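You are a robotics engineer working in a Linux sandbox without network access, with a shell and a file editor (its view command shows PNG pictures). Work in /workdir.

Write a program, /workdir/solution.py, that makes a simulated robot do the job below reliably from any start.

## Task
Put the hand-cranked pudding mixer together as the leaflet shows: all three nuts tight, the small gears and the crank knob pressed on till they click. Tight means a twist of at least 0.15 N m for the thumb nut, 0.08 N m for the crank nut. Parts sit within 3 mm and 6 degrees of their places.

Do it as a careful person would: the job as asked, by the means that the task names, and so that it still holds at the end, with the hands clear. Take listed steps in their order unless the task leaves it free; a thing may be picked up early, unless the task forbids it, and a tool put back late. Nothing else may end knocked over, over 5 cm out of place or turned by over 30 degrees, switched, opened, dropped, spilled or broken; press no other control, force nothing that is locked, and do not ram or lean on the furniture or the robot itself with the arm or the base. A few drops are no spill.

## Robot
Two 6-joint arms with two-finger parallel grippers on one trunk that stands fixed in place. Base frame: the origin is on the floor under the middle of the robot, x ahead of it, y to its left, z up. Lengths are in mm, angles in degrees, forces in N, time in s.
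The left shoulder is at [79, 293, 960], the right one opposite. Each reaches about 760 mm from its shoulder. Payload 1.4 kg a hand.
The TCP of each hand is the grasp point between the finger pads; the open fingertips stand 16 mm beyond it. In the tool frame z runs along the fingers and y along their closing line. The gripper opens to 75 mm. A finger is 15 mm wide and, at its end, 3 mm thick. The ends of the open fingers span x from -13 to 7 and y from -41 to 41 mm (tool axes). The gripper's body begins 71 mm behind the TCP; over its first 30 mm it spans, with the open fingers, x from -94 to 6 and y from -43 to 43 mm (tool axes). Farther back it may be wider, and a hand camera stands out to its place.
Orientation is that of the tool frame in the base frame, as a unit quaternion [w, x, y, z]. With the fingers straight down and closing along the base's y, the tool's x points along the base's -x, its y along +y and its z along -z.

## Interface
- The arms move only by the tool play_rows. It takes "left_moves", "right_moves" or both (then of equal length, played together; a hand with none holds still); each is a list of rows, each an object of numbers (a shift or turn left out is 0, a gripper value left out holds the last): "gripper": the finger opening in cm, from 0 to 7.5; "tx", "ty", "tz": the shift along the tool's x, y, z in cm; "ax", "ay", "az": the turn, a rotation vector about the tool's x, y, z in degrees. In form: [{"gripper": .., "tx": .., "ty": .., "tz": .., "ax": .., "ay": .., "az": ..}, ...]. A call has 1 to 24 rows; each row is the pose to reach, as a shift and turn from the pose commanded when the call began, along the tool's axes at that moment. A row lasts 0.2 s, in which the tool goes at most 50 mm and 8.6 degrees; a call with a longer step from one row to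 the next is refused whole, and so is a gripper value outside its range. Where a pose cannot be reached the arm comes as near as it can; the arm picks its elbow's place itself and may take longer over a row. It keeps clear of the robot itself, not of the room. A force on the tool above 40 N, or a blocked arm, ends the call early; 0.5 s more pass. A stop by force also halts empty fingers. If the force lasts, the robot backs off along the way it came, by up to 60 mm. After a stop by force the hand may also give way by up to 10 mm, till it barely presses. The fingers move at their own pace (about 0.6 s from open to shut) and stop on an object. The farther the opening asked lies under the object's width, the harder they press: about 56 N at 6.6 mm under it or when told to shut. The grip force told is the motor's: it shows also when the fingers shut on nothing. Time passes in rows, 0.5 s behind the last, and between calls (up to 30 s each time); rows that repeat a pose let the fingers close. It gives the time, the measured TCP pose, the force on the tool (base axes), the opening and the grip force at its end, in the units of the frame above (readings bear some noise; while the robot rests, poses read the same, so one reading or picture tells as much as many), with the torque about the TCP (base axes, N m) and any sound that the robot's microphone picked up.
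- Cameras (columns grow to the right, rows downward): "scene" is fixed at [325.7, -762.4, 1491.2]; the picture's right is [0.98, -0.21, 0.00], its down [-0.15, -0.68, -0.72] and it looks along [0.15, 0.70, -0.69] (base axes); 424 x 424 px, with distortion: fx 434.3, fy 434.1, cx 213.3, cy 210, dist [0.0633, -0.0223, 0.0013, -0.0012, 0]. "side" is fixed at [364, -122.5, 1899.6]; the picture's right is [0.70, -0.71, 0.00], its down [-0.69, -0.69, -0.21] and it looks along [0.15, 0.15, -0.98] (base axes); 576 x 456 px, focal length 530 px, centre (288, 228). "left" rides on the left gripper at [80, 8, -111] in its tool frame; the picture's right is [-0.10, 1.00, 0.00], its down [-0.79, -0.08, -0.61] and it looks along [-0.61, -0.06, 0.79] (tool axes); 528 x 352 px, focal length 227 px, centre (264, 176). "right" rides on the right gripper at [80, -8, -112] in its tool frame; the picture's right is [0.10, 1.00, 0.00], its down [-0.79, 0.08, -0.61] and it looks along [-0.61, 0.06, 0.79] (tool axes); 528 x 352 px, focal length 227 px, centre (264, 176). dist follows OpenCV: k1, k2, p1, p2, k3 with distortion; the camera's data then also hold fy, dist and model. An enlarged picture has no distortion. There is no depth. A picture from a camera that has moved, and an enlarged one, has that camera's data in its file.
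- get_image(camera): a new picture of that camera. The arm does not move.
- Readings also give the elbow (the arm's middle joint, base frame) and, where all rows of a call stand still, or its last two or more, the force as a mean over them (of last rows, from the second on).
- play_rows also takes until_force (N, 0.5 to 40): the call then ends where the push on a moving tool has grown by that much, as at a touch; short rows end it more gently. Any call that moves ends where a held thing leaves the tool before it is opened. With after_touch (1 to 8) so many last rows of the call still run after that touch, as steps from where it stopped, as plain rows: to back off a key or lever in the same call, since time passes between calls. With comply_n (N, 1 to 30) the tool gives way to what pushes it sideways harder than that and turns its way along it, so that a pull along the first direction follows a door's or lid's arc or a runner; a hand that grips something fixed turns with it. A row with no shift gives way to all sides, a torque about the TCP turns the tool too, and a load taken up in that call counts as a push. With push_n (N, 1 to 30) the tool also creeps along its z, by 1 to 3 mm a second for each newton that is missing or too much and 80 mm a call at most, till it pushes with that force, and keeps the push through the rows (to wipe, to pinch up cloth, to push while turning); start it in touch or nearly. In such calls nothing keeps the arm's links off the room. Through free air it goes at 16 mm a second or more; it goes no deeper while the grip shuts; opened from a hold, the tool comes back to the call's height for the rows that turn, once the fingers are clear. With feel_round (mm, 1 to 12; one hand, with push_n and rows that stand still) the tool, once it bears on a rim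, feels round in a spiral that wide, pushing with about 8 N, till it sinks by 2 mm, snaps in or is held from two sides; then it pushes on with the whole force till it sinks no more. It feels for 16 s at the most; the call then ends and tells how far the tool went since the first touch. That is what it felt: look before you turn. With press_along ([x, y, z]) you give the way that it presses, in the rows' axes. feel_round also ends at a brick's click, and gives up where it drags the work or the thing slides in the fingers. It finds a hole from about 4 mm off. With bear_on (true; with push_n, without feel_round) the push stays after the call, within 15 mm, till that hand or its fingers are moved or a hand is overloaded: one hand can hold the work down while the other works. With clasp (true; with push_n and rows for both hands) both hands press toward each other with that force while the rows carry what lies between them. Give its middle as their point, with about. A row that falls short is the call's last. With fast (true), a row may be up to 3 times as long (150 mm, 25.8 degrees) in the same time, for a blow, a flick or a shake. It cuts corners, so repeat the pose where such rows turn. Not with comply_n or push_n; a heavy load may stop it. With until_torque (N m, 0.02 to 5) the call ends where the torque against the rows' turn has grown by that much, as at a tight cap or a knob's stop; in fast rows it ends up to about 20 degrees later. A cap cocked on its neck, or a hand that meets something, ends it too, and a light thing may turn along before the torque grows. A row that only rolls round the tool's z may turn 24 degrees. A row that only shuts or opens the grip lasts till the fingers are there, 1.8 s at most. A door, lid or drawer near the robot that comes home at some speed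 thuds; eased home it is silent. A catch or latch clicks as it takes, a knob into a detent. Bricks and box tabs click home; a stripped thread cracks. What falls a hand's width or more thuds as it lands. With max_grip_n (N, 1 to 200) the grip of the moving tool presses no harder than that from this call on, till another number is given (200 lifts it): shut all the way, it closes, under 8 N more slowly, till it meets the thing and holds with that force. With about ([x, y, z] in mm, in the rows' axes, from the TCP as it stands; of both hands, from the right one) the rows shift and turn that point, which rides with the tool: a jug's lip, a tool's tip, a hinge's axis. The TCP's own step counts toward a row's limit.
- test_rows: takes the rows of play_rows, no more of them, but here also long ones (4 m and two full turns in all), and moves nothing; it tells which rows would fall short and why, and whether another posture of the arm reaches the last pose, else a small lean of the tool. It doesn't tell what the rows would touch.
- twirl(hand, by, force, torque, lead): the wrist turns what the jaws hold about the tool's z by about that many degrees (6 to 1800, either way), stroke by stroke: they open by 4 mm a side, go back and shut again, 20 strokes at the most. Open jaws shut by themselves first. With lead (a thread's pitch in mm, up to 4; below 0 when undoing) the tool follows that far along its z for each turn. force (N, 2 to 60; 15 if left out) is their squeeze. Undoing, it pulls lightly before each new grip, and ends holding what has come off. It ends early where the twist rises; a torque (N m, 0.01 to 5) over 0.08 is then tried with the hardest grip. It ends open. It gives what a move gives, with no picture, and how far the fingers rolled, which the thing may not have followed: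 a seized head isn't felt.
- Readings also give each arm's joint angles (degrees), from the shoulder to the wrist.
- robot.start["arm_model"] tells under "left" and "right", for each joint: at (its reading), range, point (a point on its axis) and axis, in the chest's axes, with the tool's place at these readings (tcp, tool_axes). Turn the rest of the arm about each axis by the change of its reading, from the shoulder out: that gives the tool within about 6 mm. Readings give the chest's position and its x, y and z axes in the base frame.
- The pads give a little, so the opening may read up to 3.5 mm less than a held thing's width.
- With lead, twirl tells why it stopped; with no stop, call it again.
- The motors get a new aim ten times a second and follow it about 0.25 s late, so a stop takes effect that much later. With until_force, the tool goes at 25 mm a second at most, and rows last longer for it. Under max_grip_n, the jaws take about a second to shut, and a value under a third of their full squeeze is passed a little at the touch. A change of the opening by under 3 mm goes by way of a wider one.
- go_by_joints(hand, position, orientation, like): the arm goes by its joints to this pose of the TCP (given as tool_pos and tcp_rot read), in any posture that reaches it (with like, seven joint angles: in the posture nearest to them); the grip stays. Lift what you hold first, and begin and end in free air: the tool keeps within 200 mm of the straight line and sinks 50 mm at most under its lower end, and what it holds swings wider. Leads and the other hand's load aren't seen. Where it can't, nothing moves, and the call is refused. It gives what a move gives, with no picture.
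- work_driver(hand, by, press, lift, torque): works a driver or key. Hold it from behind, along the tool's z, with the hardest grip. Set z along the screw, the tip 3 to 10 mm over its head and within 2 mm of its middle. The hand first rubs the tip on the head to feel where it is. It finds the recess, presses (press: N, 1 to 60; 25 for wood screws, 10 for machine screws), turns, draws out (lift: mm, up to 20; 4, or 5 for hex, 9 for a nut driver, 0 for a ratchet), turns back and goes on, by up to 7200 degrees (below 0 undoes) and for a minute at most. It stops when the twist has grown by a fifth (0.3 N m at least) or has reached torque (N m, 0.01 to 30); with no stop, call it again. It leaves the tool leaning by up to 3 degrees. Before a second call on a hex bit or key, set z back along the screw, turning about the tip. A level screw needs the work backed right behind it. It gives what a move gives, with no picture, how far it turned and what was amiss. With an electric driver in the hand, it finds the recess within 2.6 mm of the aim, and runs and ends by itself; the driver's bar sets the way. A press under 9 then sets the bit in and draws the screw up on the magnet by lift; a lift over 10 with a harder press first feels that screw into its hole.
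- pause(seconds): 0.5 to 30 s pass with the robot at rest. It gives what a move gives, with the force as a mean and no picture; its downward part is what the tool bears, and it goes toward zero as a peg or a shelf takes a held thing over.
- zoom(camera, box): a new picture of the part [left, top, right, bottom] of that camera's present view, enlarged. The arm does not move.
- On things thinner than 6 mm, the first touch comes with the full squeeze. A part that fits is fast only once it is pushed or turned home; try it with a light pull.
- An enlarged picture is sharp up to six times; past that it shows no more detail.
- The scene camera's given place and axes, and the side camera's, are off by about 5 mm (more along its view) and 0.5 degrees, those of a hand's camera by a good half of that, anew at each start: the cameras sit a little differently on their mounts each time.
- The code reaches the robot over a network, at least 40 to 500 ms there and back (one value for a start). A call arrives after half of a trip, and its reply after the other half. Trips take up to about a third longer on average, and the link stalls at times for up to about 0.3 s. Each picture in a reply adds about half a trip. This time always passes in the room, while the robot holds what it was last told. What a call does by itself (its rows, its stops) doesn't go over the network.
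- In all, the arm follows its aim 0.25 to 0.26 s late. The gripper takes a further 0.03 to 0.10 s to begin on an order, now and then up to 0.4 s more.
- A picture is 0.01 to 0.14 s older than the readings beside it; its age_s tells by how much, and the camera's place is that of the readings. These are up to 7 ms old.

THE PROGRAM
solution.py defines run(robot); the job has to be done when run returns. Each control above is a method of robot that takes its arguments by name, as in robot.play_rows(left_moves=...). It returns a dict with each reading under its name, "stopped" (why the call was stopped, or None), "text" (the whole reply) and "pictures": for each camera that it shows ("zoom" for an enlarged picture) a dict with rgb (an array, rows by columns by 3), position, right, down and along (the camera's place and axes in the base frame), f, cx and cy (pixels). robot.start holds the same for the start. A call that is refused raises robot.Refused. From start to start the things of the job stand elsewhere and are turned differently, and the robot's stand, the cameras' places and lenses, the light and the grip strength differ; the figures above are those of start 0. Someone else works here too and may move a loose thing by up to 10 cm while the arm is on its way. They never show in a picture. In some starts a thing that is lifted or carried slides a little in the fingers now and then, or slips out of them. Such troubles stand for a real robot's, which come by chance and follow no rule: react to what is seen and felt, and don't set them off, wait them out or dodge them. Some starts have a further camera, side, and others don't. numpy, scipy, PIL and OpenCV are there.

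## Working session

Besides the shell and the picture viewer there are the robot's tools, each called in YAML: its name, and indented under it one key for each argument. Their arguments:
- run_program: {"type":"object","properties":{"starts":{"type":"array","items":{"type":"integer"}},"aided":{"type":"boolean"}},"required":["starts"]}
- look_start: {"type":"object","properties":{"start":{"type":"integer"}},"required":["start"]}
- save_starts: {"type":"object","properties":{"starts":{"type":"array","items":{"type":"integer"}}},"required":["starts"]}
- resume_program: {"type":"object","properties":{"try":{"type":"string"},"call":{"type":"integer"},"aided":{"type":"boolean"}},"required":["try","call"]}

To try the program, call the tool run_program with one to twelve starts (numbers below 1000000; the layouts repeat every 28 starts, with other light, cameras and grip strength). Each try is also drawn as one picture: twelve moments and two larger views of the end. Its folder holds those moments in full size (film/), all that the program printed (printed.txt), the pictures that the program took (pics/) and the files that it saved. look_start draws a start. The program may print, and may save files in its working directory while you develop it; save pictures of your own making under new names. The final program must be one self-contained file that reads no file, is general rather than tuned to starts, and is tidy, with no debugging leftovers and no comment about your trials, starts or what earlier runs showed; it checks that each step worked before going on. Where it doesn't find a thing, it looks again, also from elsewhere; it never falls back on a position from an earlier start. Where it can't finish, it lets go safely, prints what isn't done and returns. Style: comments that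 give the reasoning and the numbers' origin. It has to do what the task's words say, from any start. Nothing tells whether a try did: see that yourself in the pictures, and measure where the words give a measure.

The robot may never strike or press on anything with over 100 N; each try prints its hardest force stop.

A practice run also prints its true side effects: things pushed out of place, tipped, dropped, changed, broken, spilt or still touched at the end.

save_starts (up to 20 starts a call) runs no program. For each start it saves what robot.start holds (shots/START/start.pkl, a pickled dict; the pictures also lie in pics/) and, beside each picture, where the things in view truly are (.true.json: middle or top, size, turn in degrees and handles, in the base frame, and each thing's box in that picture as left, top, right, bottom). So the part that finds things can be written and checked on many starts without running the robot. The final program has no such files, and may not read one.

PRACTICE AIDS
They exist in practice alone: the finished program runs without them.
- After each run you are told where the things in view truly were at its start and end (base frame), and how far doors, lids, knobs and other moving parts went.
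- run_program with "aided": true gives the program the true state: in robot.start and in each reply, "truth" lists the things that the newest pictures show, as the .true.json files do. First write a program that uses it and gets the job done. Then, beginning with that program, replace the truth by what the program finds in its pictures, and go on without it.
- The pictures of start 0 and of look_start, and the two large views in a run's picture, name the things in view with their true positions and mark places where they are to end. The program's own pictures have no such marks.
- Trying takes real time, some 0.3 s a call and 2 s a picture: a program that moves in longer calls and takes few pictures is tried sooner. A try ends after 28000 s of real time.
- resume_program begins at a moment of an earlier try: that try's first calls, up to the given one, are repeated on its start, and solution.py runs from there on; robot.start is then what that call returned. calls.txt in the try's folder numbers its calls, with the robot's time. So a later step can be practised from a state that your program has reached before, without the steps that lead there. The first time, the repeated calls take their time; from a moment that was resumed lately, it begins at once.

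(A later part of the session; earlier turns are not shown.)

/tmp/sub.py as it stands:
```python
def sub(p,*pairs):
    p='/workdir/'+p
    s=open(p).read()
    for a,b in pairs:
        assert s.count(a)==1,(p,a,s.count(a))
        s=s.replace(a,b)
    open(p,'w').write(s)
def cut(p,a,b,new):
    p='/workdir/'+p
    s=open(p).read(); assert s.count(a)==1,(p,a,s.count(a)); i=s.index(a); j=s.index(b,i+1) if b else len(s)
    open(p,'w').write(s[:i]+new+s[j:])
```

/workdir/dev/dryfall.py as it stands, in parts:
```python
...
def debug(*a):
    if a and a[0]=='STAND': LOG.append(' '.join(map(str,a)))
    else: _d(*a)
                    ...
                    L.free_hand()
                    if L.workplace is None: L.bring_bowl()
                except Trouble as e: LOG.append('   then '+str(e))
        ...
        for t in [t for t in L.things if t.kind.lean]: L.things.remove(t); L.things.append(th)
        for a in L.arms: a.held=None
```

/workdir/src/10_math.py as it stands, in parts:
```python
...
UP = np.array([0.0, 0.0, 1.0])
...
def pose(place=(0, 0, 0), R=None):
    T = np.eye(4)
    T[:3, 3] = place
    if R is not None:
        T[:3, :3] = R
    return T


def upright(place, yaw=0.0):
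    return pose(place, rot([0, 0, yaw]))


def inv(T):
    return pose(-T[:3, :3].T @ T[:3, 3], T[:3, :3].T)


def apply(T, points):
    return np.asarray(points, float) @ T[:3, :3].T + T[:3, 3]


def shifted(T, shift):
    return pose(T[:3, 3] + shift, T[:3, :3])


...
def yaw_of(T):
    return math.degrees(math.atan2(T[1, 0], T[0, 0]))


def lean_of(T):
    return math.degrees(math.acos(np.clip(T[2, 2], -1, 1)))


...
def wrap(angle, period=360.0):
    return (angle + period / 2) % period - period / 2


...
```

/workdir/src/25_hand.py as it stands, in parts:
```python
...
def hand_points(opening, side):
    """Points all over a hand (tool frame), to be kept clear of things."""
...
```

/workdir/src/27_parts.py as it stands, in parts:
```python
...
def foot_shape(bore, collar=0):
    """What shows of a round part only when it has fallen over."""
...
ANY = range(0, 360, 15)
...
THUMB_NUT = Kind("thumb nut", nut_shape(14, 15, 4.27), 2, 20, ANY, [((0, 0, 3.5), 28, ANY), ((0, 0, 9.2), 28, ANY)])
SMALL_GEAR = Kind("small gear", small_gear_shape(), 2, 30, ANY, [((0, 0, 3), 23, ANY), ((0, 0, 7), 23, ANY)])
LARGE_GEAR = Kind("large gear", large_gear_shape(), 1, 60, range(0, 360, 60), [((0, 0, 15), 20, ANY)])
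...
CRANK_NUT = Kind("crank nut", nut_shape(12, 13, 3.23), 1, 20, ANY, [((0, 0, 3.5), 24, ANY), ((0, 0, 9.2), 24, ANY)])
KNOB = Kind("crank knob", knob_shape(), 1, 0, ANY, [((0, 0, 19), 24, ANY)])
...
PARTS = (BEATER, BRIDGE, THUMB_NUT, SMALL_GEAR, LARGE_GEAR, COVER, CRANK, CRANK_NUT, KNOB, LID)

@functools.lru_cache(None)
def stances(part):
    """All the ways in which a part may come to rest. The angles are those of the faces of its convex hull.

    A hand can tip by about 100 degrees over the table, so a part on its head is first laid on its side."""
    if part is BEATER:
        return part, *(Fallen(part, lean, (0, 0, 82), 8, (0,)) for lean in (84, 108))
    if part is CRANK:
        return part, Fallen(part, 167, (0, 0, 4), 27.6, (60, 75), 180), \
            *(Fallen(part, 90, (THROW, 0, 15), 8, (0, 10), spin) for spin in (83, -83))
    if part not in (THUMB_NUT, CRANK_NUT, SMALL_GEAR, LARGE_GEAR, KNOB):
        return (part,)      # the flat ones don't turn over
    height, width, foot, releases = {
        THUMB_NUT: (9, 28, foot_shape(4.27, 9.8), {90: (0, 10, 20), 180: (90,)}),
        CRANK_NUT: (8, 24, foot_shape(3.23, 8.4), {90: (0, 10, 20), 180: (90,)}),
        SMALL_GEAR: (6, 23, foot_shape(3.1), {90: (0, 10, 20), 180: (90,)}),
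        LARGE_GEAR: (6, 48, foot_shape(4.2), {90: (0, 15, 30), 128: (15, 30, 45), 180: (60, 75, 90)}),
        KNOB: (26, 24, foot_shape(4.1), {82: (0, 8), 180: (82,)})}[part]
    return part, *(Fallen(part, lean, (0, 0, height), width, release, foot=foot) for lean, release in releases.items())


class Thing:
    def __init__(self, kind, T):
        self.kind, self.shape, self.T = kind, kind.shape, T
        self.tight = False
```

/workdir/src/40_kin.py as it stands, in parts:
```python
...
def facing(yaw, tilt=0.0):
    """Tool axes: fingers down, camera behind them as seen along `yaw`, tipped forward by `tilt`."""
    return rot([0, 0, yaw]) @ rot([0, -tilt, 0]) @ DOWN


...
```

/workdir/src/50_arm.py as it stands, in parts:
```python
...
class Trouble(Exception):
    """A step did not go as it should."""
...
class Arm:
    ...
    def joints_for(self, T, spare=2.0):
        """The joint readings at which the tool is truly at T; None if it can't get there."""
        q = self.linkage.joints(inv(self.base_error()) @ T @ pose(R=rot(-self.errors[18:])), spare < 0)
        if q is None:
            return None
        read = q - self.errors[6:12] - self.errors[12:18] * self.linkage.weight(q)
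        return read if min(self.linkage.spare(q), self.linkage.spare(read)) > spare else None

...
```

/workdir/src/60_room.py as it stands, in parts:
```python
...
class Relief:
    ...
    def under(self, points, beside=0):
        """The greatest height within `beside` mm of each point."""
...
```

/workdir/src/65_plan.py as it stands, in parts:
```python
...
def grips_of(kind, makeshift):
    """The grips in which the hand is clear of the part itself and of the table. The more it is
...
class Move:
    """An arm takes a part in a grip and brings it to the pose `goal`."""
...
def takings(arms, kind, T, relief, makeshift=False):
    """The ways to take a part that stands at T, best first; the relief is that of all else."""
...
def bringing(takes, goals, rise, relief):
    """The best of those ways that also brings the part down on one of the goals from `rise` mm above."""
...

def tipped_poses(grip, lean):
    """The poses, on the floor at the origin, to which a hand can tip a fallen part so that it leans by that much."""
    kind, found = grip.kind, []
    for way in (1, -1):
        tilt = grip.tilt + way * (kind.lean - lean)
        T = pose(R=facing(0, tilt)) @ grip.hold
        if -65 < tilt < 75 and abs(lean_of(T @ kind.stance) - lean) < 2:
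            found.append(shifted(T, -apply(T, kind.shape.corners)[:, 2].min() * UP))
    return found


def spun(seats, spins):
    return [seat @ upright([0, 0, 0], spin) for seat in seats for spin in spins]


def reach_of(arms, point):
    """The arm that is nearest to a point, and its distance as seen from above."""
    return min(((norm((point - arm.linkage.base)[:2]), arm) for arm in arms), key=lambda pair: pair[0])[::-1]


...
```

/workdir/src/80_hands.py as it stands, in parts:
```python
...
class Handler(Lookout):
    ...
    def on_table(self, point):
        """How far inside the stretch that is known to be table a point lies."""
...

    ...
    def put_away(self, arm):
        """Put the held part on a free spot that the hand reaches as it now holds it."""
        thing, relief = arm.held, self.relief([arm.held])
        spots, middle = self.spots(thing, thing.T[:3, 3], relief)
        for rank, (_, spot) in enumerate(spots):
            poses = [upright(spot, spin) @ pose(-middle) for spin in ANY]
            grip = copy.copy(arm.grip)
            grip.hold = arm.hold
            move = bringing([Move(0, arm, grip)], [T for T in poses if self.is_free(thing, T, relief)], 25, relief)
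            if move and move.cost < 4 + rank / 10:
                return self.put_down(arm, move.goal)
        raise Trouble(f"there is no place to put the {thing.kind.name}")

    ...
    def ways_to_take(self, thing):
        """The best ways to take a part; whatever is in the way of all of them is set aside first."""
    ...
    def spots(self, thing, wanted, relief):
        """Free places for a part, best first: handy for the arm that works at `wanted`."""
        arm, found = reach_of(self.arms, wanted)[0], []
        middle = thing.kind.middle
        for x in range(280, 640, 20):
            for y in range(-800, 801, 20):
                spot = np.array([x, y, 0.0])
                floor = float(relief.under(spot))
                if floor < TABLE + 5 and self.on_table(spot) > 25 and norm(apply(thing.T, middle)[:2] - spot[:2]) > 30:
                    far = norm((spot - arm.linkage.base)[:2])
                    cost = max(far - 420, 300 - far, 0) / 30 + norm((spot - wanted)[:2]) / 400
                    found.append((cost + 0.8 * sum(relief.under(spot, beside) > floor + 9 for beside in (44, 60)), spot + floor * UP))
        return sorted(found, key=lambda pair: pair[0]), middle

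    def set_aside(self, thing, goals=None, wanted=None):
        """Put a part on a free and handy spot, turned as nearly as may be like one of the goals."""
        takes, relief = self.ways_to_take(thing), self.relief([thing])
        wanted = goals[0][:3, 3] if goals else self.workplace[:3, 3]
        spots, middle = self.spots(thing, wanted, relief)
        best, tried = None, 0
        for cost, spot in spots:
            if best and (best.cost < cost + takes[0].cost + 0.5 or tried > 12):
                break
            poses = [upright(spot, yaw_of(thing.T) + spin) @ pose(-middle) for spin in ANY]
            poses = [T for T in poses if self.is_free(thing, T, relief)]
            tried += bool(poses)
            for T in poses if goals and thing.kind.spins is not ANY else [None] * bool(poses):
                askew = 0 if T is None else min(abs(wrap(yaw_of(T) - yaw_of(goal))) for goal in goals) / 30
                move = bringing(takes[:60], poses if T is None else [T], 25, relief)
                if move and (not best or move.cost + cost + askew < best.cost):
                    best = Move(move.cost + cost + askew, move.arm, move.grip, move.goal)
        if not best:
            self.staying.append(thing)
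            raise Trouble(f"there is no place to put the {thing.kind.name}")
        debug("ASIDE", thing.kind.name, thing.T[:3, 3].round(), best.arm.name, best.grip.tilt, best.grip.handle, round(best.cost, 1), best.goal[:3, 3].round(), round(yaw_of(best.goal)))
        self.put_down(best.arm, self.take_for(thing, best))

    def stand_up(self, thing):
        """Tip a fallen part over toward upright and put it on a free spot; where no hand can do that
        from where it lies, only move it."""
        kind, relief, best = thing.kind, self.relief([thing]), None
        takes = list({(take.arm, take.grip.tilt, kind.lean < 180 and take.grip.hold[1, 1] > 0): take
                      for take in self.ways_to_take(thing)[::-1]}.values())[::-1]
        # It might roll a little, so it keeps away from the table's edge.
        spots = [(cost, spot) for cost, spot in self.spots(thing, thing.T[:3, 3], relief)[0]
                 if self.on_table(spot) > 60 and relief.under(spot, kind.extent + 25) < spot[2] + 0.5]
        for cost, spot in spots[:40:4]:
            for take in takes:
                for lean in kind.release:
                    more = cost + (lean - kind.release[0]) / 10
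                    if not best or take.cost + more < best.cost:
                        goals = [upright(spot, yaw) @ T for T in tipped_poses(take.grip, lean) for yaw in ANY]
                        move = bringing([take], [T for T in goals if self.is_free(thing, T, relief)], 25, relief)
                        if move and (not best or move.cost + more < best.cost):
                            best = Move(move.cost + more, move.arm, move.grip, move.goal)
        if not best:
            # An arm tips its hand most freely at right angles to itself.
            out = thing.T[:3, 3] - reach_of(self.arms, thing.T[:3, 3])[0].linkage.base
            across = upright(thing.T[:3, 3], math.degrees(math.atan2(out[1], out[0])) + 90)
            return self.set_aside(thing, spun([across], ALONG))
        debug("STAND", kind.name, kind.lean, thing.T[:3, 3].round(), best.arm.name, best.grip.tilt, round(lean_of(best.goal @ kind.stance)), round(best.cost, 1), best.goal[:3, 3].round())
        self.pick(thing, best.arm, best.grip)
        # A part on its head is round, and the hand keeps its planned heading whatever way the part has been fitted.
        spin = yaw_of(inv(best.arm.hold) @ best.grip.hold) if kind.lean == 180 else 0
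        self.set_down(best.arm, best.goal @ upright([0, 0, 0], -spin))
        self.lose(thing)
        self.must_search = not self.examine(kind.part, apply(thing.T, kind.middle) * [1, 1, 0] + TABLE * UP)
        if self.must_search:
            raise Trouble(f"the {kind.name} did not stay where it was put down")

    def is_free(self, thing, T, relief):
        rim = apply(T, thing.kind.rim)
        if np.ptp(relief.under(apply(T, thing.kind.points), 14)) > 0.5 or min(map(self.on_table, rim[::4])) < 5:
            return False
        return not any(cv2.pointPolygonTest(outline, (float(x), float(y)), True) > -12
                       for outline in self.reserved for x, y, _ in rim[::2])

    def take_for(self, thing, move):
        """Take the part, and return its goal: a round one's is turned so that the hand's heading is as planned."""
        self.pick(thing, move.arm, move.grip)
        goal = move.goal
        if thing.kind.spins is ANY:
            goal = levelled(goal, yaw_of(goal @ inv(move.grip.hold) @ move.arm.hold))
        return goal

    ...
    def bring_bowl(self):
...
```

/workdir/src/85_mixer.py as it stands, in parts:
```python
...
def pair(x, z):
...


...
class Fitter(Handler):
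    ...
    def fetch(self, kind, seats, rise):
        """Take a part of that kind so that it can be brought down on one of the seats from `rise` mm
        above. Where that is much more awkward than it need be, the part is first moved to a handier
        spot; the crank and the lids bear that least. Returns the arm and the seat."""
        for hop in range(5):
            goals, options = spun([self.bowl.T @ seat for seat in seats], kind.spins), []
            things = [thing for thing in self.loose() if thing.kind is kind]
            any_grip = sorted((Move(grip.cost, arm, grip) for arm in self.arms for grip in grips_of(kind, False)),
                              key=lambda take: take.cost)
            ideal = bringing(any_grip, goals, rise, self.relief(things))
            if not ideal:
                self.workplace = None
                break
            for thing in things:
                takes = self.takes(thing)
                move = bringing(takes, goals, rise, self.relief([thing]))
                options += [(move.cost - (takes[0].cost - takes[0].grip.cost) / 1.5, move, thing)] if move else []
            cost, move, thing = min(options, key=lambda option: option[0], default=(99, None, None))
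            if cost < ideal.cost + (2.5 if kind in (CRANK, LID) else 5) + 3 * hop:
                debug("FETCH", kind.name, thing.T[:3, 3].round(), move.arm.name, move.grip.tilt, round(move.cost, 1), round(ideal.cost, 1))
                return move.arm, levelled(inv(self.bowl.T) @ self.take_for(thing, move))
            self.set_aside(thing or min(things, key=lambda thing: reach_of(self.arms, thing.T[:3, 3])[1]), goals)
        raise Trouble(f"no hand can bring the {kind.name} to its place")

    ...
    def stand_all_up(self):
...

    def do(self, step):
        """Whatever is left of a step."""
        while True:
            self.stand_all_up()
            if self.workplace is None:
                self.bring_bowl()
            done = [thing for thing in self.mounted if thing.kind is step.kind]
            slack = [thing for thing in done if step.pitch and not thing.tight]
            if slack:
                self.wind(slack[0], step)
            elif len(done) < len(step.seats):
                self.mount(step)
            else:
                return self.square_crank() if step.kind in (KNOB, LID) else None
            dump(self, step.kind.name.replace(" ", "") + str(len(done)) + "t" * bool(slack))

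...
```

```bash
cd /workdir; cat > /tmp/e.py <<'E'
exec(open('/tmp/sub.py').read())
sub('src/27_parts.py',
("""        THUMB_NUT: (9, 28, foot_shape(4.27, 9.8), {90: (0, 10, 20), 180: (90,)}),
        CRANK_NUT: (8, 24, foot_shape(3.23, 8.4), {90: (0, 10, 20), 180: (90,)}),
        SMALL_GEAR: (6, 23, foot_shape(3.1), {90: (0, 10, 20), 180: (90,)}),
        LARGE_GEAR: (6, 48, foot_shape(4.2), {90: (0, 15, 30), 128: (15, 30, 45), 180: (60, 75, 90)}),
        KNOB: (26, 24, foot_shape(4.1), {82: (0, 8), 180: (82,)})}[part]""",
"""        THUMB_NUT: (9, 28, foot_shape(4.27, 9.8), squat),
        CRANK_NUT: (8, 24, foot_shape(3.23, 8.4), squat),
        SMALL_GEAR: (6, 23, foot_shape(3.1), squat),
        LARGE_GEAR: (6, 48, foot_shape(4.2), {90: (10, 25, 40), 128: (25, 40, 50), 180: (60, 90)}),
        KNOB: (26, 24, foot_shape(4.1), {82: (0, 10), 180: (82, 92)})}[part]"""),
("""    height, width, foot, releases = {""","""    squat = {90: (10, 25, 38), 180: (90, 100)}      # these fall on their feet from up to 49 degrees
    height, width, foot, releases = {"""))
cut('src/80_hands.py','    def set_aside(self','        debug("ASIDE"','''    def set_aside(self, thing, wanted=None, onward=None):
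        """Put a part on a free spot that is handy for going to `wanted`. If the way it is turned
        matters, `onward` tells how awkward a pose is for what comes next."""
        takes, relief = self.ways_to_take(thing), self.relief([thing])
        best, tried = None, 0
        for cost, spot in self.spots(thing, self.workplace[:3, 3] if wanted is None else wanted, relief):
            if best and (best.cost < cost + takes[0].cost + 0.5 or tried > 12):
                break
            poses = self.free_poses(thing, spot, relief)
            tried += bool(poses)
            for more, goals in [(onward(T), [T]) for T in poses] if onward else [(0, poses)]:
                if goals and (not best or takes[0].cost + cost + more < best.cost):
                    move = bringing(takes[:60], goals, 25, relief)
                    if move and (not best or move.cost + cost + more < best.cost):
                        best = Move(move.cost + cost + more, move.arm, move.grip, move.goal)
        if not best:
            self.staying.append(thing)
            raise Trouble(f"there is no place to put the {thing.kind.name}")
''')
cut('src/80_hands.py','    def stand_up(self','        debug("STAND"','''    def stand_up(self, thing):
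        """Tip a fallen part over toward upright and put it on a free spot; where no hand can do that
        from where it lies, only move it."""
        kind, relief, best = thing.kind, self.relief([thing]), None

        def ease_of_tipping(T):
            return min([take.cost + tippings(take.grip)[0][0] for take in takings(self.arms, kind, T, relief)
                        if tippings(take.grip)], default=30)

        # Of the takes that differ only in their heading, the best will do.
        takes = {(take.arm, take.grip.tilt, kind.lean < 180 and take.grip.hold[1, 1] > 0): take
                 for take in self.ways_to_take(thing)[::-1]}
        options = sorted(((take.cost + cost, take, T) for take in takes.values() for cost, T in tippings(take.grip)),
                         key=lambda option: option[0])
        # It might roll a little, so it keeps away from the table's edge.
        spots = [(cost / 2, spot) for cost, spot in self.spots(thing, thing.T[:3, 3], relief)
                 if self.on_table(spot) > 60 and relief.under(spot, kind.extent + 25) < spot[2] + 0.5]
        for far, spot in spots[::len(spots) // 30 + 1]:
            for cost, take, T in options:
                if not best or far + cost < best.cost:
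                    move = bringing([Move(far + cost, take.arm, take.grip)], [upright(spot, yaw) @ T for yaw in ANY], 25, relief)
                    if move and (not best or move.cost < best.cost):
                        best = move
        if not best or best.cost > 16 and not thing.moved:
            thing.moved = True
            return self.set_aside(thing, thing.T[:3, 3], ease_of_tipping)
''')
sub('src/80_hands.py',
("""        spots, middle = self.spots(thing, thing.T[:3, 3], relief)
        for rank, (_, spot) in enumerate(spots):
            poses = [upright(spot, spin) @ pose(-middle) for spin in ANY]
            grip = copy.copy(arm.grip)
            grip.hold = arm.hold
            move = bringing([Move(0, arm, grip)], [T for T in poses if self.is_free(thing, T, relief)], 25, relief)
""","""        grip = copy.copy(arm.grip)
        grip.hold = arm.hold
        for rank, (_, spot) in enumerate(self.spots(thing, thing.T[:3, 3], relief)):
            move = bringing([Move(0, arm, grip)], self.free_poses(thing, spot, relief), 25, relief)
"""),
("        return sorted(found, key=lambda pair: pair[0]), middle\n","""        return sorted(found, key=lambda pair: pair[0])

    def free_poses(self, thing, spot, relief):
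        \"\"\"The poses with the part's middle on that spot in which it lies flat and clear of all else.\"\"\"
        def is_free(T):
            rim = apply(T, thing.kind.rim)
            if np.ptp(relief.under(apply(T, thing.kind.points), 14)) > 0.5 or min(map(self.on_table, rim[::4])) < 5:
                return False
            return not any(cv2.pointPolygonTest(outline, (float(x), float(y)), True) > -12
                           for outline in self.reserved for x, y, _ in rim[::2])

        return list(filter(is_free, (upright(spot, yaw_of(thing.T) + spin) @ pose(-thing.kind.middle) for spin in ANY)))
"""))
cut('src/80_hands.py','    def is_free(self, thing, T','    def take_for','')
cut('src/65_plan.py','def tipped_poses','def spun','''@functools.lru_cache(None)
def tippings(grip):
    """The poses, on the floor at the origin, to which a hand in that grip can tip a fallen part and let
    it go, each with how awkward it is; best first. Beyond these tilts the hand would meet the table."""
    kind, found = grip.kind, []
    for lean in kind.release:
        for way in (1, -1):
            tilt = grip.tilt + way * (kind.lean - lean)
            T = pose(R=facing(0, tilt)) @ grip.hold
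            if -65 < tilt < 75 and abs(lean_of(T @ kind.stance) - lean) < 2:
                found.append(((lean - kind.release[0]) / 12, shifted(T, -apply(T, kind.shape.corners)[:, 2].min() * UP)))
    return found


''')
sub('src/27_parts.py',("        self.tight = False\n","        self.tight = self.moved = False\n"))
sub('src/85_mixer.py',
("""            self.set_aside(thing or min(things, key=lambda thing: reach_of(self.arms, thing.T[:3, 3])[1]), goals)
""","""            self.set_aside(thing or min(things, key=lambda thing: reach_of(self.arms, thing.T[:3, 3])[1]), goals[0][:3, 3],
                           None if kind.spins is ANY else functools.partial(turn_left, goals))
"""),
("""            self.stand_all_up()
            if self.workplace is None:
                self.bring_bowl()
""","""            if self.workplace is None:
                self.bring_bowl()
            self.stand_all_up()
"""))
sub('src/65_plan.py',("def reach_of(",'''def turn_left(goals, T):
    """How awkward the turn from pose T to the nearest of the goals is."""
    return min(abs(wrap(yaw_of(T) - yaw_of(goal))) for goal in goals) / 30


def reach_of('''))
E
python3 /tmp/e.py; sed -i 's/            if L.workplace is None: L.bring_bowl()/&/' dev/dryfall.py; sed -i "s/        for a in L.arms: a.held=None/&\n        if not any(t.kind is k.part for t in L.things): L.things.append(th)/" dev/dryfall.py
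(OMP_NUM_THREADS=1 timeout 500 python3 dev/dryfall.py 0 4 > /tmp/d0.txt 2>&1 &  OMP_NUM_THREADS=1 timeout 500 python3 dev/dryfall.py 5 9 > /tmp/d1.txt 2>&1; wait); cat /tmp/d0.txt /tmp/d1.txt | grep -v released | cut -c1-130 | sed 's/  */ /g'
```

```text
0 beater 84 [ 621. -144. 720.] r 583 bowl 337 ok 1 s
 STAND beater 84 [ 621. -144. 720.] right 30 0 8.2 [ 609. -355. 799.]
0 beater 108 [ 507. -112. 720.] r 485 bowl 281 ok 1 s
 STAND beater 108 [ 507. -112. 720.] right 45 0 4.5 [ 471. -139. 805.]
0 thumb nut 90 [413. 19. 720.] r 451 bowl 171 ok 1 s
 STAND thumb nut 90 [413. 19. 720.] left -30 10 4.6 [483. -20. 728.]
0 thumb nut 180 [565. 52. 720.] r 563 bowl 136 ok 17 s
 STAND thumb nut 180 [565. 52. 720.] right 53 100 11.4 [ 570. -110. 734.]
 ASIDE thumb nut [ 571. -111. 720.] right -10 0 3.9 [ 420. -279. 720.] 105
 STAND thumb nut 90 [ 420. -279. 720.] right 0 38 3.3 [ 479. -320. 724.]
1 small gear 90 [346. -23. 720.] r 399 bowl 164 ok 21 s
 FAIL no hand can take the small gear in stand_up/ways_to_take
 WORKPLACE 2.5 [413. 67. 721.] [413. 127. 721.] 75 ['crank nut']
 ASIDE crank nut [336. 192. 720.] left 0 0 1.0 [480. 300. 724.] -80
 ASIDE small gear [346. -23. 720.] left -10 0 4.6 [ 358. -101. 720.] 25
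 STAND small gear 90 [ 358. -101. 720.] right 0 38 2.4 [ 396. -131. 725.]
1 small gear 180 [364. -81. 720.] r 375 bowl 213 ok 3 s
 STAND small gear 180 [364. -81. 720.] right 38 100 4.5 [ 390. -318. 732.]
 STAND small gear 90 [ 391. -316. 720.] right -30 10 3.0 [ 422. -280. 726.]
1 large gear 90 [484. 31. 720.] r 502 bowl 145 FAIL 7 s
 FAIL no hand can take the large gear in stand_up/ways_to_take
 WORKPLACE 13.1 [413. 127. 722.] [413. 157. 722.] 45 []
 FAIL no hand can take the large gear in stand_up/ways_to_take
 WORKPLACE 12.4 [413. 157. 723.] [413. 157. 723.] 45 []
 FAIL no hand can take the large gear in stand_up/ways_to_take
 WORKPLACE 12.4 [413. 157. 724.] [413. 157. 724.] 45 []
1 large gear 128 [623. -39. 720.] r 620 bowl 287 ok 1 s
 STAND large gear 128 [623. -39. 720.] right 45 40 5.8 [ 380. -386. 739.]
2 large gear 180 [ 639. -206. 720.] r 586 bowl 347 ok 2 s
 STAND large gear 180 [ 639. -206. 720.] right 45 90 6.8 [ 420. -362. 744.]
 STAND large gear 90 [ 420. -372. 720.] right -10 25 2.6 [ 491. -428. 725.]
2 crank arm 167 [ 553. -425. 720.] r 509 bowl 500 ok 3 s
 STAND crank arm 167 [ 553. -425. 720.] right 50 75 9.7 [ 355. -403. 735.]
 ASIDE beater [ 322. -326. 724.] right 30 0 4.0 [340. 180. 720.] -11
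 STAND crank arm 90 [ 328. -407. 720.] right -30 10 4.2 [ 415. -391. 735.]
2 crank arm 90 [ 374. -189. 724.] r 333 bowl 245 ok 1 s
 STAND crank arm 90 [ 374. -189. 724.] right 45 0 7.4 [ 335. -402. 735.]
2 crank arm 90 [ 381. -122. 724.] r 367 bowl 178 ok 1 s
 STAND crank arm 90 [ 381. -122. 724.] right 38 10 5.0 [ 375. -383. 735.]
3 crank nut 90 [330. 239. 720.] r 277 bowl 200 ok 1 s
 STAND crank nut 90 [330. 239. 720.] left 0 38 3.0 [329. 615. 724.]
3 crank nut 180 [293. 364. 720.] r 242 bowl 330 ok 2 s
 STAND crank nut 180 [293. 364. 720.] left -30 100 5.1 [328. 614. 732.]
 STAND crank nut 90 [329. 615. 720.] left 0 38 2.5 [373. 613. 724.]
3 crank knob 82 [334. 139. 720.] r 318 bowl 112 ok 12 s
 ASIDE crank knob [334. 139. 720.] right 0 0 28.6 [277. 113. 720.] -114
 FAIL the right arm has no clear way to [277. 114. 756.] in stand_up/set_aside/put_down/set_down/go/way_to
 then the right arm has no clear way to [277. 114. 756.]
3 crank knob 180 [295. 86. 720.] r 318 bowl 163 ok 21 s
 FAIL no hand can take the crank knob in stand_up/ways_to_take
 WORKPLACE 4.9 [410. 56. 721.] [440. 161. 721.] -107 ['large gear', 'small gear']
 ASIDE small gear [357. 172. 720.] left 50 0 5.5 [280. 580. 720.] 130
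 ASIDE large gear [500. 260. 720.] left 0 0 2.2 [280. 160. 720.] -95
 STAND crank knob 180 [295. 86. 720.] right -35 92 7.2 [354. 34. 732.]
 ASIDE crank knob [359. 39. 720.] left -20 0 4.2 [278. 68. 720.] 105
 STAND crank knob 82 [278. 68. 720.] left 30 10 3.8 [326. 81. 743.]
4 beater 84 [ 313. -391. 720.] r 269 bowl 241 FAIL 0 s
 FAIL no hand can take the beater in stand_up/ways_to_take
 FAIL no hand can take the beater in stand_up/ways_to_take
 FAIL no hand can take the beater in stand_up/ways_to_take
4 beater 108 [ 419. -306. 720.] r 359 bowl 137 FAIL 8 s
 FAIL no hand can take the beater in stand_up/ways_to_take
 WORKPLACE 12.1 [ 405. -169. 721.] [ 405. -169. 721.] -48 []
 FAIL no hand can take the beater in stand_up/ways_to_take
 WORKPLACE 12.1 [ 405. -169. 722.] [ 405. -169. 722.] -48 []
 FAIL no hand can take the beater in stand_up/ways_to_take
 WORKPLACE 12.1 [ 405. -169. 723.] [ 405. -169. 723.] -48 []
4 thumb nut 90 [ 354. -365. 720.] r 301 bowl 202 ok 1 s
 STAND thumb nut 90 [ 354. -365. 720.] right 10 38 6.3 [ 365. -301. 724.]
4 thumb nut 180 [ 395. -295. 720.] r 335 bowl 126 ok 4 s
 ASIDE thumb nut [ 365. -302. 720.] right 38 0 6.3 [ 360. -600. 720.] -165
 STAND thumb nut 180 [ 395. -295. 720.] right 53 100 8.1 [ 330. -410. 734.]
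 STAND thumb nut 90 [ 329. -409. 720.] right 20 38 4.7 [ 369. -304. 724.]
5 small gear 90 [378. -12. 724.] r 429 bowl 197 ok 4 s
 FAIL no hand can take the small gear in stand_up/ways_to_take
 WORKPLACE 3.6 [420. 133. 721.] [430. 178. 721.] -120 ['crank knob']
 ASIDE crank knob [400. 288. 720.] left 0 0 1.0 [340. 380. 724.] 18
 STAND small gear 90 [378. -12. 724.] right -10 25 2.6 [ 455. -165. 729.]
5 small gear 180 [335. 117. 720.] r 330 bowl 155 ok 16 s
 FAIL no hand can take the small gear in stand_up/ways_to_take
 WORKPLACE 4.2 [430. 178. 722.] [460. 208. 722.] -105 []
 STAND small gear 180 [335. 117. 720.] left -30 100 4.3 [377. 110. 732.]
 ASIDE small gear [375. 109. 720.] left -10 0 3.3 [340. -2. 724.] 90
 STAND small gear 90 [340. -2. 724.] right -10 25 2.8 [378. -69. 729.]
5 large gear 90 [382. 428. 724.] r 346 bowl 233 ok 1 s
 STAND large gear 90 [382. 428. 724.] left -20 25 4.4 [335. 73. 725.]
5 large gear 128 [348. 105. 720.] r 348 bowl 152 ok 10 s
 ASIDE large gear [348. 105. 720.] left -10 0 5.5 [280. 97. 720.] 86
 STAND large gear 128 [280. 97. 720.] left -35 40 5.2 [337. 71. 739.]
6 large gear 180 [363. 486. 720.] r 356 bowl 431 ok 2 s
 STAND large gear 180 [363. 486. 720.] left -35 90 5.7 [453. 539. 744.]
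 STAND large gear 90 [444. 534. 720.] left 0 40 2.6 [444. 534. 724.]
6 crank arm 167 [ 480. -210. 720.] r 429 bowl 276 FAIL 233 s
 ASIDE crank arm [ 480. -210. 720.] right 0 0 4.4 [ 419. -245. 720.] 14
 ASIDE crank arm [ 419. -245. 720.] right 0 0 3.1 [ 418. -280. 720.] -1
 ASIDE crank arm [ 418. -280. 720.] right 0 0 3.1 [ 418. -320. 720.] -1
 ASIDE crank arm [ 418. -320. 720.] right 0 0 3.1 [ 418. -280. 720.] -1
 ASIDE crank arm [ 418. -280. 720.] right 0 0 5.1 [ 418. -320. 720.] -1
 ASIDE crank arm [ 418. -320. 720.] right 0 0 5.1 [ 418. -280. 720.] -1
 FAIL a part does not stay upright in 
 ASIDE crank arm [ 418. -280. 720.] right 30 0 5.6 [ 418. -320. 720.] -1
 ASIDE crank arm [ 418. -320. 720.] right 30 0 5.6 [ 418. -280. 720.] -1
 ASIDE crank arm [ 418. -280. 720.] right 0 0 7.1 [ 418. -320. 720.] -1
 ASIDE crank arm [ 418. -320. 720.] right 0 0 7.1 [ 418. -280. 720.] -1
 ASIDE crank arm [ 418. -280. 720.] right 30 0 7.6 [ 418. -320. 720.] -1
 ASIDE crank arm [ 418. -320. 720.] right 30 0 7.6 [ 418. -280. 720.] -1
 FAIL a part does not stay upright in 
 ASIDE crank arm [ 418. -280. 720.] right 0 0 9.1 [ 418. -320. 720.] -1
 ASIDE crank arm [ 418. -320. 720.] right 0 0 9.1 [ 418. -280. 720.] -1
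 ASIDE crank arm [ 418. -280. 720.] right 30 0 9.6 [ 418. -320. 720.] -1
 ASIDE crank arm [ 418. -320. 720.] right 30 0 9.6 [ 418. -280. 720.] -1
 ASIDE crank arm [ 418. -280. 720.] right 0 0 11.1 [ 418. -320. 720.] -1
 ASIDE crank arm [ 418. -320. 720.] right 0 0 11.1 [ 418. -280. 720.] -1
 FAIL a part does not stay upright in 
6 crank arm 90 [ 406. -280. 720.] r 346 bowl 348 ok 1 s
 STAND crank arm 90 [ 406. -280. 720.] right -30 10 7.1 [ 457. -280. 735.]
6 crank arm 90 [ 432. -228. 720.] r 379 bowl 294 FAIL 94 s
 ASIDE crank arm [ 432. -228. 720.] right 0 0 2.0 [ 445. -267. 720.] 2
 ASIDE crank arm [ 445. -267. 720.] right 0 0 1.7 [ 445. -307. 720.] 2
 ASIDE crank arm [ 445. -307. 720.] right 0 0 1.8 [ 438. -348. 720.] -13
 ASIDE crank arm [ 438. -348. 720.] right 0 0 1.7 [ 438. -388. 720.] -13
 ASIDE crank arm [ 438. -388. 720.] right 0 0 1.8 [ 438. -428. 720.] -13
 ASIDE crank arm [ 438. -428. 720.] right 0 0 1.8 [ 431. -466. 720.] -28
 FAIL a part does not stay upright in 
 ASIDE crank arm [ 431. -466. 720.] right 0 0 1.8 [ 391. -486. 720.] -28
 ASIDE crank arm [ 391. -486. 720.] right 0 0 1.8 [ 364. -523. 720.] -43
 ASIDE crank arm [ 364. -523. 720.] right 0 0 1.8 [ 364. -563. 720.] -43
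 ASIDE crank arm [ 364. -563. 720.] right 0 0 1.9 [ 364. -523. 720.] -43
 ASIDE crank arm [ 364. -523. 720.] right 0 0 3.8 [ 364. -563. 720.] -43
 ASIDE crank arm [ 364. -563. 720.] right 0 0 3.9 [ 364. -523. 720.] -43
 FAIL a part does not stay upright in 
 ASIDE crank arm [ 364. -523. 720.] right 0 0 5.8 [ 364. -563. 720.] -43
 ASIDE crank arm [ 364. -563. 720.] right 0 0 5.9 [ 364. -523. 720.] -43
 ASIDE crank arm [ 364. -523. 720.] right 0 0 7.8 [ 364. -563. 720.] -43
 ASIDE crank arm [ 364. -563. 720.] right 0 0 7.9 [ 364. -523. 720.] -43
 ASIDE crank arm [ 364. -523. 720.] right 0 0 9.8 [ 364. -563. 720.] -43
 ASIDE crank arm [ 364. -563. 720.] right 0 0 9.9 [ 364. -523. 720.] -43
 FAIL a part does not stay upright in 
7 crank nut 90 [407. 180. 720.] r 367 bowl 128 ok 1 s
 STAND crank nut 90 [407. 180. 720.] left -20 25 9.0 [599. 220. 726.]
7 crank nut 180 [615. 210. 720.] r 563 bowl 219 ok 2 s
 STAND crank nut 180 [615. 210. 720.] left 45 100 7.0 [560. 184. 732.]
 STAND crank nut 90 [560. 182. 720.] left 10 38 10.1 [553. 547. 724.]
7 crank knob 82 [356. 540. 720.] r 381 bowl 489 ok 1 s
 STAND crank knob 82 [356. 540. 720.] left -20 10 3.2 [438. 570. 743.]
7 crank knob 180 [365. 498. 720.] r 364 bowl 446 ok 8 s
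 STAND crank knob 180 [365. 498. 720.] left -35 92 4.5 [437. 570. 732.]
 ASIDE crank knob [444. 574. 720.] left 0 0 1.2 [407. 544. 720.] 30
 STAND crank knob 82 [407. 544. 720.] left -10 10 16.8 [ 501. -246. 747.]
8 beater 84 [ 551. -221. 724.] r 497 bowl 328 ok 5 s
 ASIDE beater [ 551. -221. 724.] right 10 0 2.4 [ 446. -146. 724.] 28
 STAND beater 84 [ 446. -146. 724.] right -10 0 3.6 [591. -2. 799.]
8 beater 108 [281. -64. 720.] r 323 bowl 272 ok 9 s
 FAIL no hand can take the beater in stand_up/ways_to_take
 WORKPLACE 3.5 [408. 74. 721.] [438. 104. 721.] -120 []
 FAIL no hand can take the beater in stand_up/ways_to_take
 WORKPLACE 7.5 [438. 104. 722.] [468. 134. 722.] -120 []
 ASIDE beater [281. -64. 720.] right -10 0 4.7 [ 365. -192. 724.] 80
 STAND beater 108 [ 365. -192. 724.] right -35 0 5.9 [ 620. -465. 805.]
8 thumb nut 90 [379. 18. 720.] r 426 bowl 146 ok 15 s
 ASIDE thumb nut [379. 18. 720.] right 53 0 8.5 [320. 1. 720.] 102
 STAND thumb nut 90 [320. 1. 720.] right 0 38 2.6 [330. 57. 724.]
8 thumb nut 180 [451. 11. 720.] r 486 bowl 124 ok 2 s
 STAND thumb nut 180 [451. 11. 720.] right -35 90 4.8 [329. -5. 734.]
 STAND thumb nut 90 [329. -4. 720.] left 10 38 8.6 [ 390. -177. 728.]
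9 small gear 90 [465. 194. 720.] r 418 bowl 146 ok 1 s
 STAND small gear 90 [465. 194. 720.] left -10 38 3.3 [498. 280. 725.]
9 small gear 180 [ 389. -255. 724.] r 332 bowl 339 ok 2 s
 STAND small gear 180 [ 389. -255. 724.] right -30 100 3.9 [ 374. -206. 736.]
 STAND small gear 90 [ 372. -208. 724.] right 0 38 2.7 [ 398. -365. 725.]
9 large gear 90 [324. 604. 720.] r 403 bowl 522 ok 1 s
 STAND large gear 90 [324. 604. 720.] left -10 25 2.6 [388. 636. 725.]
9 large gear 128 [348. 643. 720.] r 448 bowl 560 ok 22 s
 ASIDE large gear [348. 643. 720.] left 0 0 3.2 [318. 617. 720.] 49
 ASIDE large gear [318. 617. 720.] left 0 0 3.1 [279. 617. 720.] 64
 STAND large gear 128 [279. 617. 720.] left -20 50 9.3 [336. 648. 737.]
```

```bash
cd /workdir; cat > /tmp/e.py <<'E'
exec(open('/tmp/sub.py').read())
cut('src/80_hands.py','    def free_poses(self','    def set_aside','''    def is_free(self, thing, T, relief):
        """Whether a part at pose T would lie flat and clear of all else."""
        rim = apply(T, thing.kind.rim)
        if np.ptp(relief.under(apply(T, thing.kind.points), 14)) > 0.5 or min(map(self.on_table, rim[::4])) < 5:
            return False
        return not any(cv2.pointPolygonTest(outline, (float(x), float(y)), True) > -12
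                       for outline in self.reserved for x, y, _ in rim[::2])

    def free_poses(self, thing, spot, relief):
        poses = (upright(spot, yaw_of(thing.T) + spin) @ pose(-thing.kind.middle) for spin in ANY)
        return [T for T in poses if self.is_free(thing, T, relief)]

''')
cut('src/80_hands.py','        # It might roll a little','        if not best or best.cost > 16','''        # It might roll a little, so it keeps away from the table's edge.
        spots = [(cost / 2, spot) for cost, spot in self.spots(thing, thing.T[:3, 3], relief)
                 if self.on_table(spot) > 50 and relief.under(spot, 32) < spot[2] + 0.5]
        for far, spot in spots[::len(spots) // 60 + 1]:
            for cost, take, tipped in options:
                if not best or far + cost < best.cost - 1:
                    goals = (upright(spot, yaw) @ tipped for yaw in ANY)
                    goals = [T for T in goals if take.arm.joints_for(T @ inv(take.grip.hold)) is not None and self.is_free(thing, T, relief)]
                    move = bringing([Move(far + cost, take.arm, take.grip)], goals, 25, relief)
                    if move and (not best or move.cost < best.cost):
                        best = move
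''')
E
python3 /tmp/e.py
(OMP_NUM_THREADS=1 timeout 300 python3 dev/dryfall.py 6 6 > /tmp/d0.txt 2>&1 &  OMP_NUM_THREADS=1 timeout 100 python3 dev/dryfall.py 10 14 > /tmp/d1.txt 2>&1; wait); cat /tmp/d0.txt /tmp/d1.txt | grep -v released | cut -c1-130 | sed 's/  */ /g'
```

```text
6 large gear 180 [363. 486. 720.] r 356 bowl 431 ok 2 s
 STAND large gear 180 [363. 486. 720.] left -35 90 5.7 [433. 539. 744.]
 STAND large gear 90 [424. 534. 720.] left 0 40 2.6 [424. 534. 724.]
6 crank arm 167 [ 480. -210. 720.] r 429 bowl 276 FAIL 240 s
 ASIDE crank arm [ 480. -210. 720.] right 0 0 4.4 [ 419. -245. 720.] 14
 ASIDE crank arm [ 419. -245. 720.] right 0 0 3.1 [ 418. -280. 720.] -1
 ASIDE crank arm [ 418. -280. 720.] right 0 0 3.1 [ 418. -320. 720.] -1
 ASIDE crank arm [ 418. -320. 720.] right 0 0 3.1 [ 418. -280. 720.] -1
 ASIDE crank arm [ 418. -280. 720.] right 0 0 5.1 [ 418. -320. 720.] -1
 ASIDE crank arm [ 418. -320. 720.] right 0 0 5.1 [ 418. -280. 720.] -1
 FAIL a part does not stay upright in 
 ASIDE crank arm [ 418. -280. 720.] right 30 0 5.6 [ 418. -320. 720.] -1
 ASIDE crank arm [ 418. -320. 720.] right 30 0 5.6 [ 418. -280. 720.] -1
 ASIDE crank arm [ 418. -280. 720.] right 0 0 7.1 [ 418. -320. 720.] -1
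 ASIDE crank arm [ 418. -320. 720.] right 0 0 7.1 [ 418. -280. 720.] -1
 ASIDE crank arm [ 418. -280. 720.] right 30 0 7.6 [ 418. -320. 720.] -1
 ASIDE crank arm [ 418. -320. 720.] right 30 0 7.6 [ 418. -280. 720.] -1
 FAIL a part does not stay upright in 
 ASIDE crank arm [ 418. -280. 720.] right 0 0 9.1 [ 418. -320. 720.] -1
 ASIDE crank arm [ 418. -320. 720.] right 0 0 9.1 [ 418. -280. 720.] -1
 ASIDE crank arm [ 418. -280. 720.] right 30 0 9.6 [ 418. -320. 720.] -1
 ASIDE crank arm [ 418. -320. 720.] right 30 0 9.6 [ 418. -280. 720.] -1
 ASIDE crank arm [ 418. -280. 720.] right 0 0 11.1 [ 418. -320. 720.] -1
 ASIDE crank arm [ 418. -320. 720.] right 0 0 11.1 [ 418. -280. 720.] -1
 FAIL a part does not stay upright in 
6 crank arm 90 [ 406. -280. 720.] r 346 bowl 348 ok 2 s
10 large gear 180 [625. 7. 720.] r 636 bowl 237 ok 2 s
 STAND large gear 180 [625. 7. 720.] left 50 90 7.4 [470. 204. 744.]
 STAND large gear 90 [473. 214. 720.] left 10 40 4.2 [473. 213. 724.]
10 crank arm 167 [ 432. -214. 720.] r 382 bowl 287 ok 7 s
 STAND crank arm 167 [ 432. -214. 720.] right 50 75 5.7 [ 431. -185. 735.]
 FAIL no hand can take the crank arm in stand_up/ways_to_take
 WORKPLACE 1.8 [388. 24. 721.] [388. 69. 721.] -90 ['thumb nut', 'crank nut']
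 ASIDE crank nut [334. 142. 720.] left 45 0 5.9 [440. 340. 724.] 150
 ASIDE thumb nut [404. 198. 720.] left 0 0 2.0 [340. 240. 720.] 103
 STAND crank arm 90 [ 406. -195. 720.] right 45 0 4.5 [ 391. -184. 735.]
10 crank arm 90 [ 327. -127. 720.] r 318 bowl 251 ok 4 s
 FAIL no hand can take the crank arm in stand_up/ways_to_take
 WORKPLACE 2.2 [388. 69. 722.] [398. 114. 722.] -105 ['large gear']
 ASIDE large gear [471. 207. 720.] left 0 0 0.6 [280. -60. 720.] -45
 STAND crank arm 90 [ 327. -127. 720.] left 38 10 5.0 [ 437. -115. 735.]
10 crank arm 90 [422. -69. 720.] r 430 bowl 184 ok 1 s
 STAND crank arm 90 [422. -69. 720.] right -35 0 3.5 [409. -64. 735.]
11 crank nut 90 [409. 287. 720.] r 350 bowl 162 ok 1 s
 STAND crank nut 90 [409. 287. 720.] left 0 38 4.3 [418. 340. 724.]
11 crank nut 180 [427. 372. 720.] r 374 bowl 240 ok 2 s
```

```bash
cd /workdir; cat > /tmp/e.py <<'E'
exec(open('/tmp/sub.py').read())
cut('src/65_plan.py','    """The poses, on the floor at the origin, to which a hand in','def spun','''    """The poses, on the floor at the origin, to which a hand in that grip can tip a fallen part and let
    it go, each with how awkward it is; best first."""
    kind, found = grip.kind, []
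    for lean in kind.release:
        for way in (1, -1):
            T = pose(R=facing(0, grip.tilt + way * (kind.lean - lean))) @ grip.hold
            T = shifted(T, -apply(T, kind.shape.corners)[:, 2].min() * UP)
            hand = hand_points(round(grip.gape), 1)
            heights = apply(T @ inv(grip.hold), hand)[:, 2]
            if abs(lean_of(T @ kind.stance) - lean) < 2 and heights.min() > 1 and heights[hand[:, 2] < -25].min() > 7:
                found.append(((lean - kind.release[0]) / 12, T))
    return found


''')
E
python3 /tmp/e.py
cat > /tmp/t2.py <<'E'
exec(open('/workdir/dev/pics.py').read())
for p in PARTS:
    for k in stances(p)[1:]:
        g=grips_of(k,False)
        print(p.name,k.lean,sorted({(x.tilt,tuple(round(lean_of(T@k.stance)) for _,T in tippings(x))) for x in g if tippings(x)}))
E
OMP_NUM_THREADS=1 python3 /tmp/t2.py
```

```text
beater 84 [(-45, (0,)), (-40, (0,)), (-35, (0,)), (-30, (0,)), (-20, (0,)), (-10, (0,)), (30, (0,)), (38, (0,)), (45, (0,)), (50, (0,)), (53, (0,)), (56, (0,)), (60, (0,))]
beater 108 [(-45, (0,)), (-40, (0,)), (-35, (0,)), (-30, (0,)), (38, (0,)), (45, (0,)), (50, (0,)), (53, (0,)), (56, (0,))]
thumb nut 90 [(-45, (10, 25, 38)), (-40, (10, 25, 38)), (-35, (10, 25, 38)), (-30, (10, 25, 38)), (-20, (25, 38)), (-10, (38,)), (0, (38,)), (10, (38,)), (20, (38,)), (30, (25, 38)), (38, (10, 25, 38)), (45, (10, 25, 38)), (50, (10, 25, 38)), (53, (10, 25, 38)), (56, (10, 25, 38))]
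thumb nut 180 [(-40, (90, 100)), (-35, (90, 100)), (-30, (100,)), (38, (100,)), (45, (100,)), (50, (90, 100)), (53, (90, 100))]
small gear 90 [(-45, (10, 25, 38)), (-40, (10, 25, 38)), (-35, (10, 25, 38)), (-30, (10, 25, 38)), (-20, (25, 38)), (-10, (38,)), (0, (38,)), (10, (38,)), (20, (38,)), (30, (25, 38)), (38, (10, 25, 38)), (45, (10, 25, 38)), (50, (10, 25, 38)), (53, (10, 25, 38)), (56, (10, 25, 38))]
small gear 180 [(-45, (90, 100)), (-40, (90, 100)), (-35, (90, 100)), (-30, (100,)), (38, (100,)), (45, (100,)), (50, (90, 100)), (53, (90, 100)), (56, (90, 100))]
large gear 90 [(-45, (10, 25, 40)), (-40, (10, 25, 40)), (-35, (10, 25, 40)), (-30, (10, 25, 40)), (-20, (25, 40)), (-10, (25, 40)), (0, (40,)), (10, (40,)), (20, (25, 40)), (30, (25, 40)), (38, (10, 25, 40)), (45, (10, 25, 40)), (50, (10, 25, 40)), (53, (10, 25, 40)), (56, (10, 25, 40)), (60, (10, 25, 40))]
large gear 128 [(-45, (40, 50)), (-40, (40, 50)), (-35, (40, 50)), (-30, (50,)), (30, (50,)), (38, (50,)), (45, (40, 50)), (50, (40, 50)), (53, (40, 50)), (56, (40, 50)), (60, (25, 40, 50))]
large gear 180 [(-45, (90,)), (-40, (90,)), (-35, (90,)), (45, (90,)), (50, (90,)), (53, (90,)), (56, (90,)), (60, (90,))]
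crank arm 167 [(-40, (75,)), (50, (75,)), (53, (75,))]
crank arm 90 [(-40, (0, 10)), (-35, (0, 10)), (-30, (10,)), (38, (10,)), (45, (0, 10)), (50, (0, 10)), (53, (0, 10))]
crank arm 90 [(-40, (0, 10)), (-35, (0, 10)), (-30, (10,)), (38, (10,)), (45, (0, 10)), (50, (0, 10)), (53, (0, 10))]
crank nut 90 [(-45, (10, 25, 38)), (-40, (10, 25, 38)), (-35, (10, 25, 38)), (-30, (10, 25, 38)), (-20, (25, 38)), (-10, (38,)), (0, (38,)), (10, (38,)), (20, (38,)), (30, (25, 38)), (38, (10, 25, 38)), (45, (10, 25, 38)), (50, (10, 25, 38)), (53, (10, 25, 38)), (56, (10, 25, 38))]
crank nut 180 [(-40, (90, 100)), (-35, (100,)), (-30, (100,)), (38, (100,)), (45, (100,)), (50, (90, 100)), (53, (90, 100))]
crank knob 82 [(-45, (0, 10)), (-40, (0, 10)), (-35, (0, 10)), (-30, (0, 10)), (-20, (10,)), (30, (10,)), (38, (0, 10)), (45, (0, 10)), (50, (0, 10)), (53, (0, 10)), (56, (0, 10))]
crank knob 180 [(-45, (82, 92)), (-40, (92,)), (-35, (92,)), (45, (92,)), (50, (92,)), (53, (92,)), (56, (82, 92))]
```

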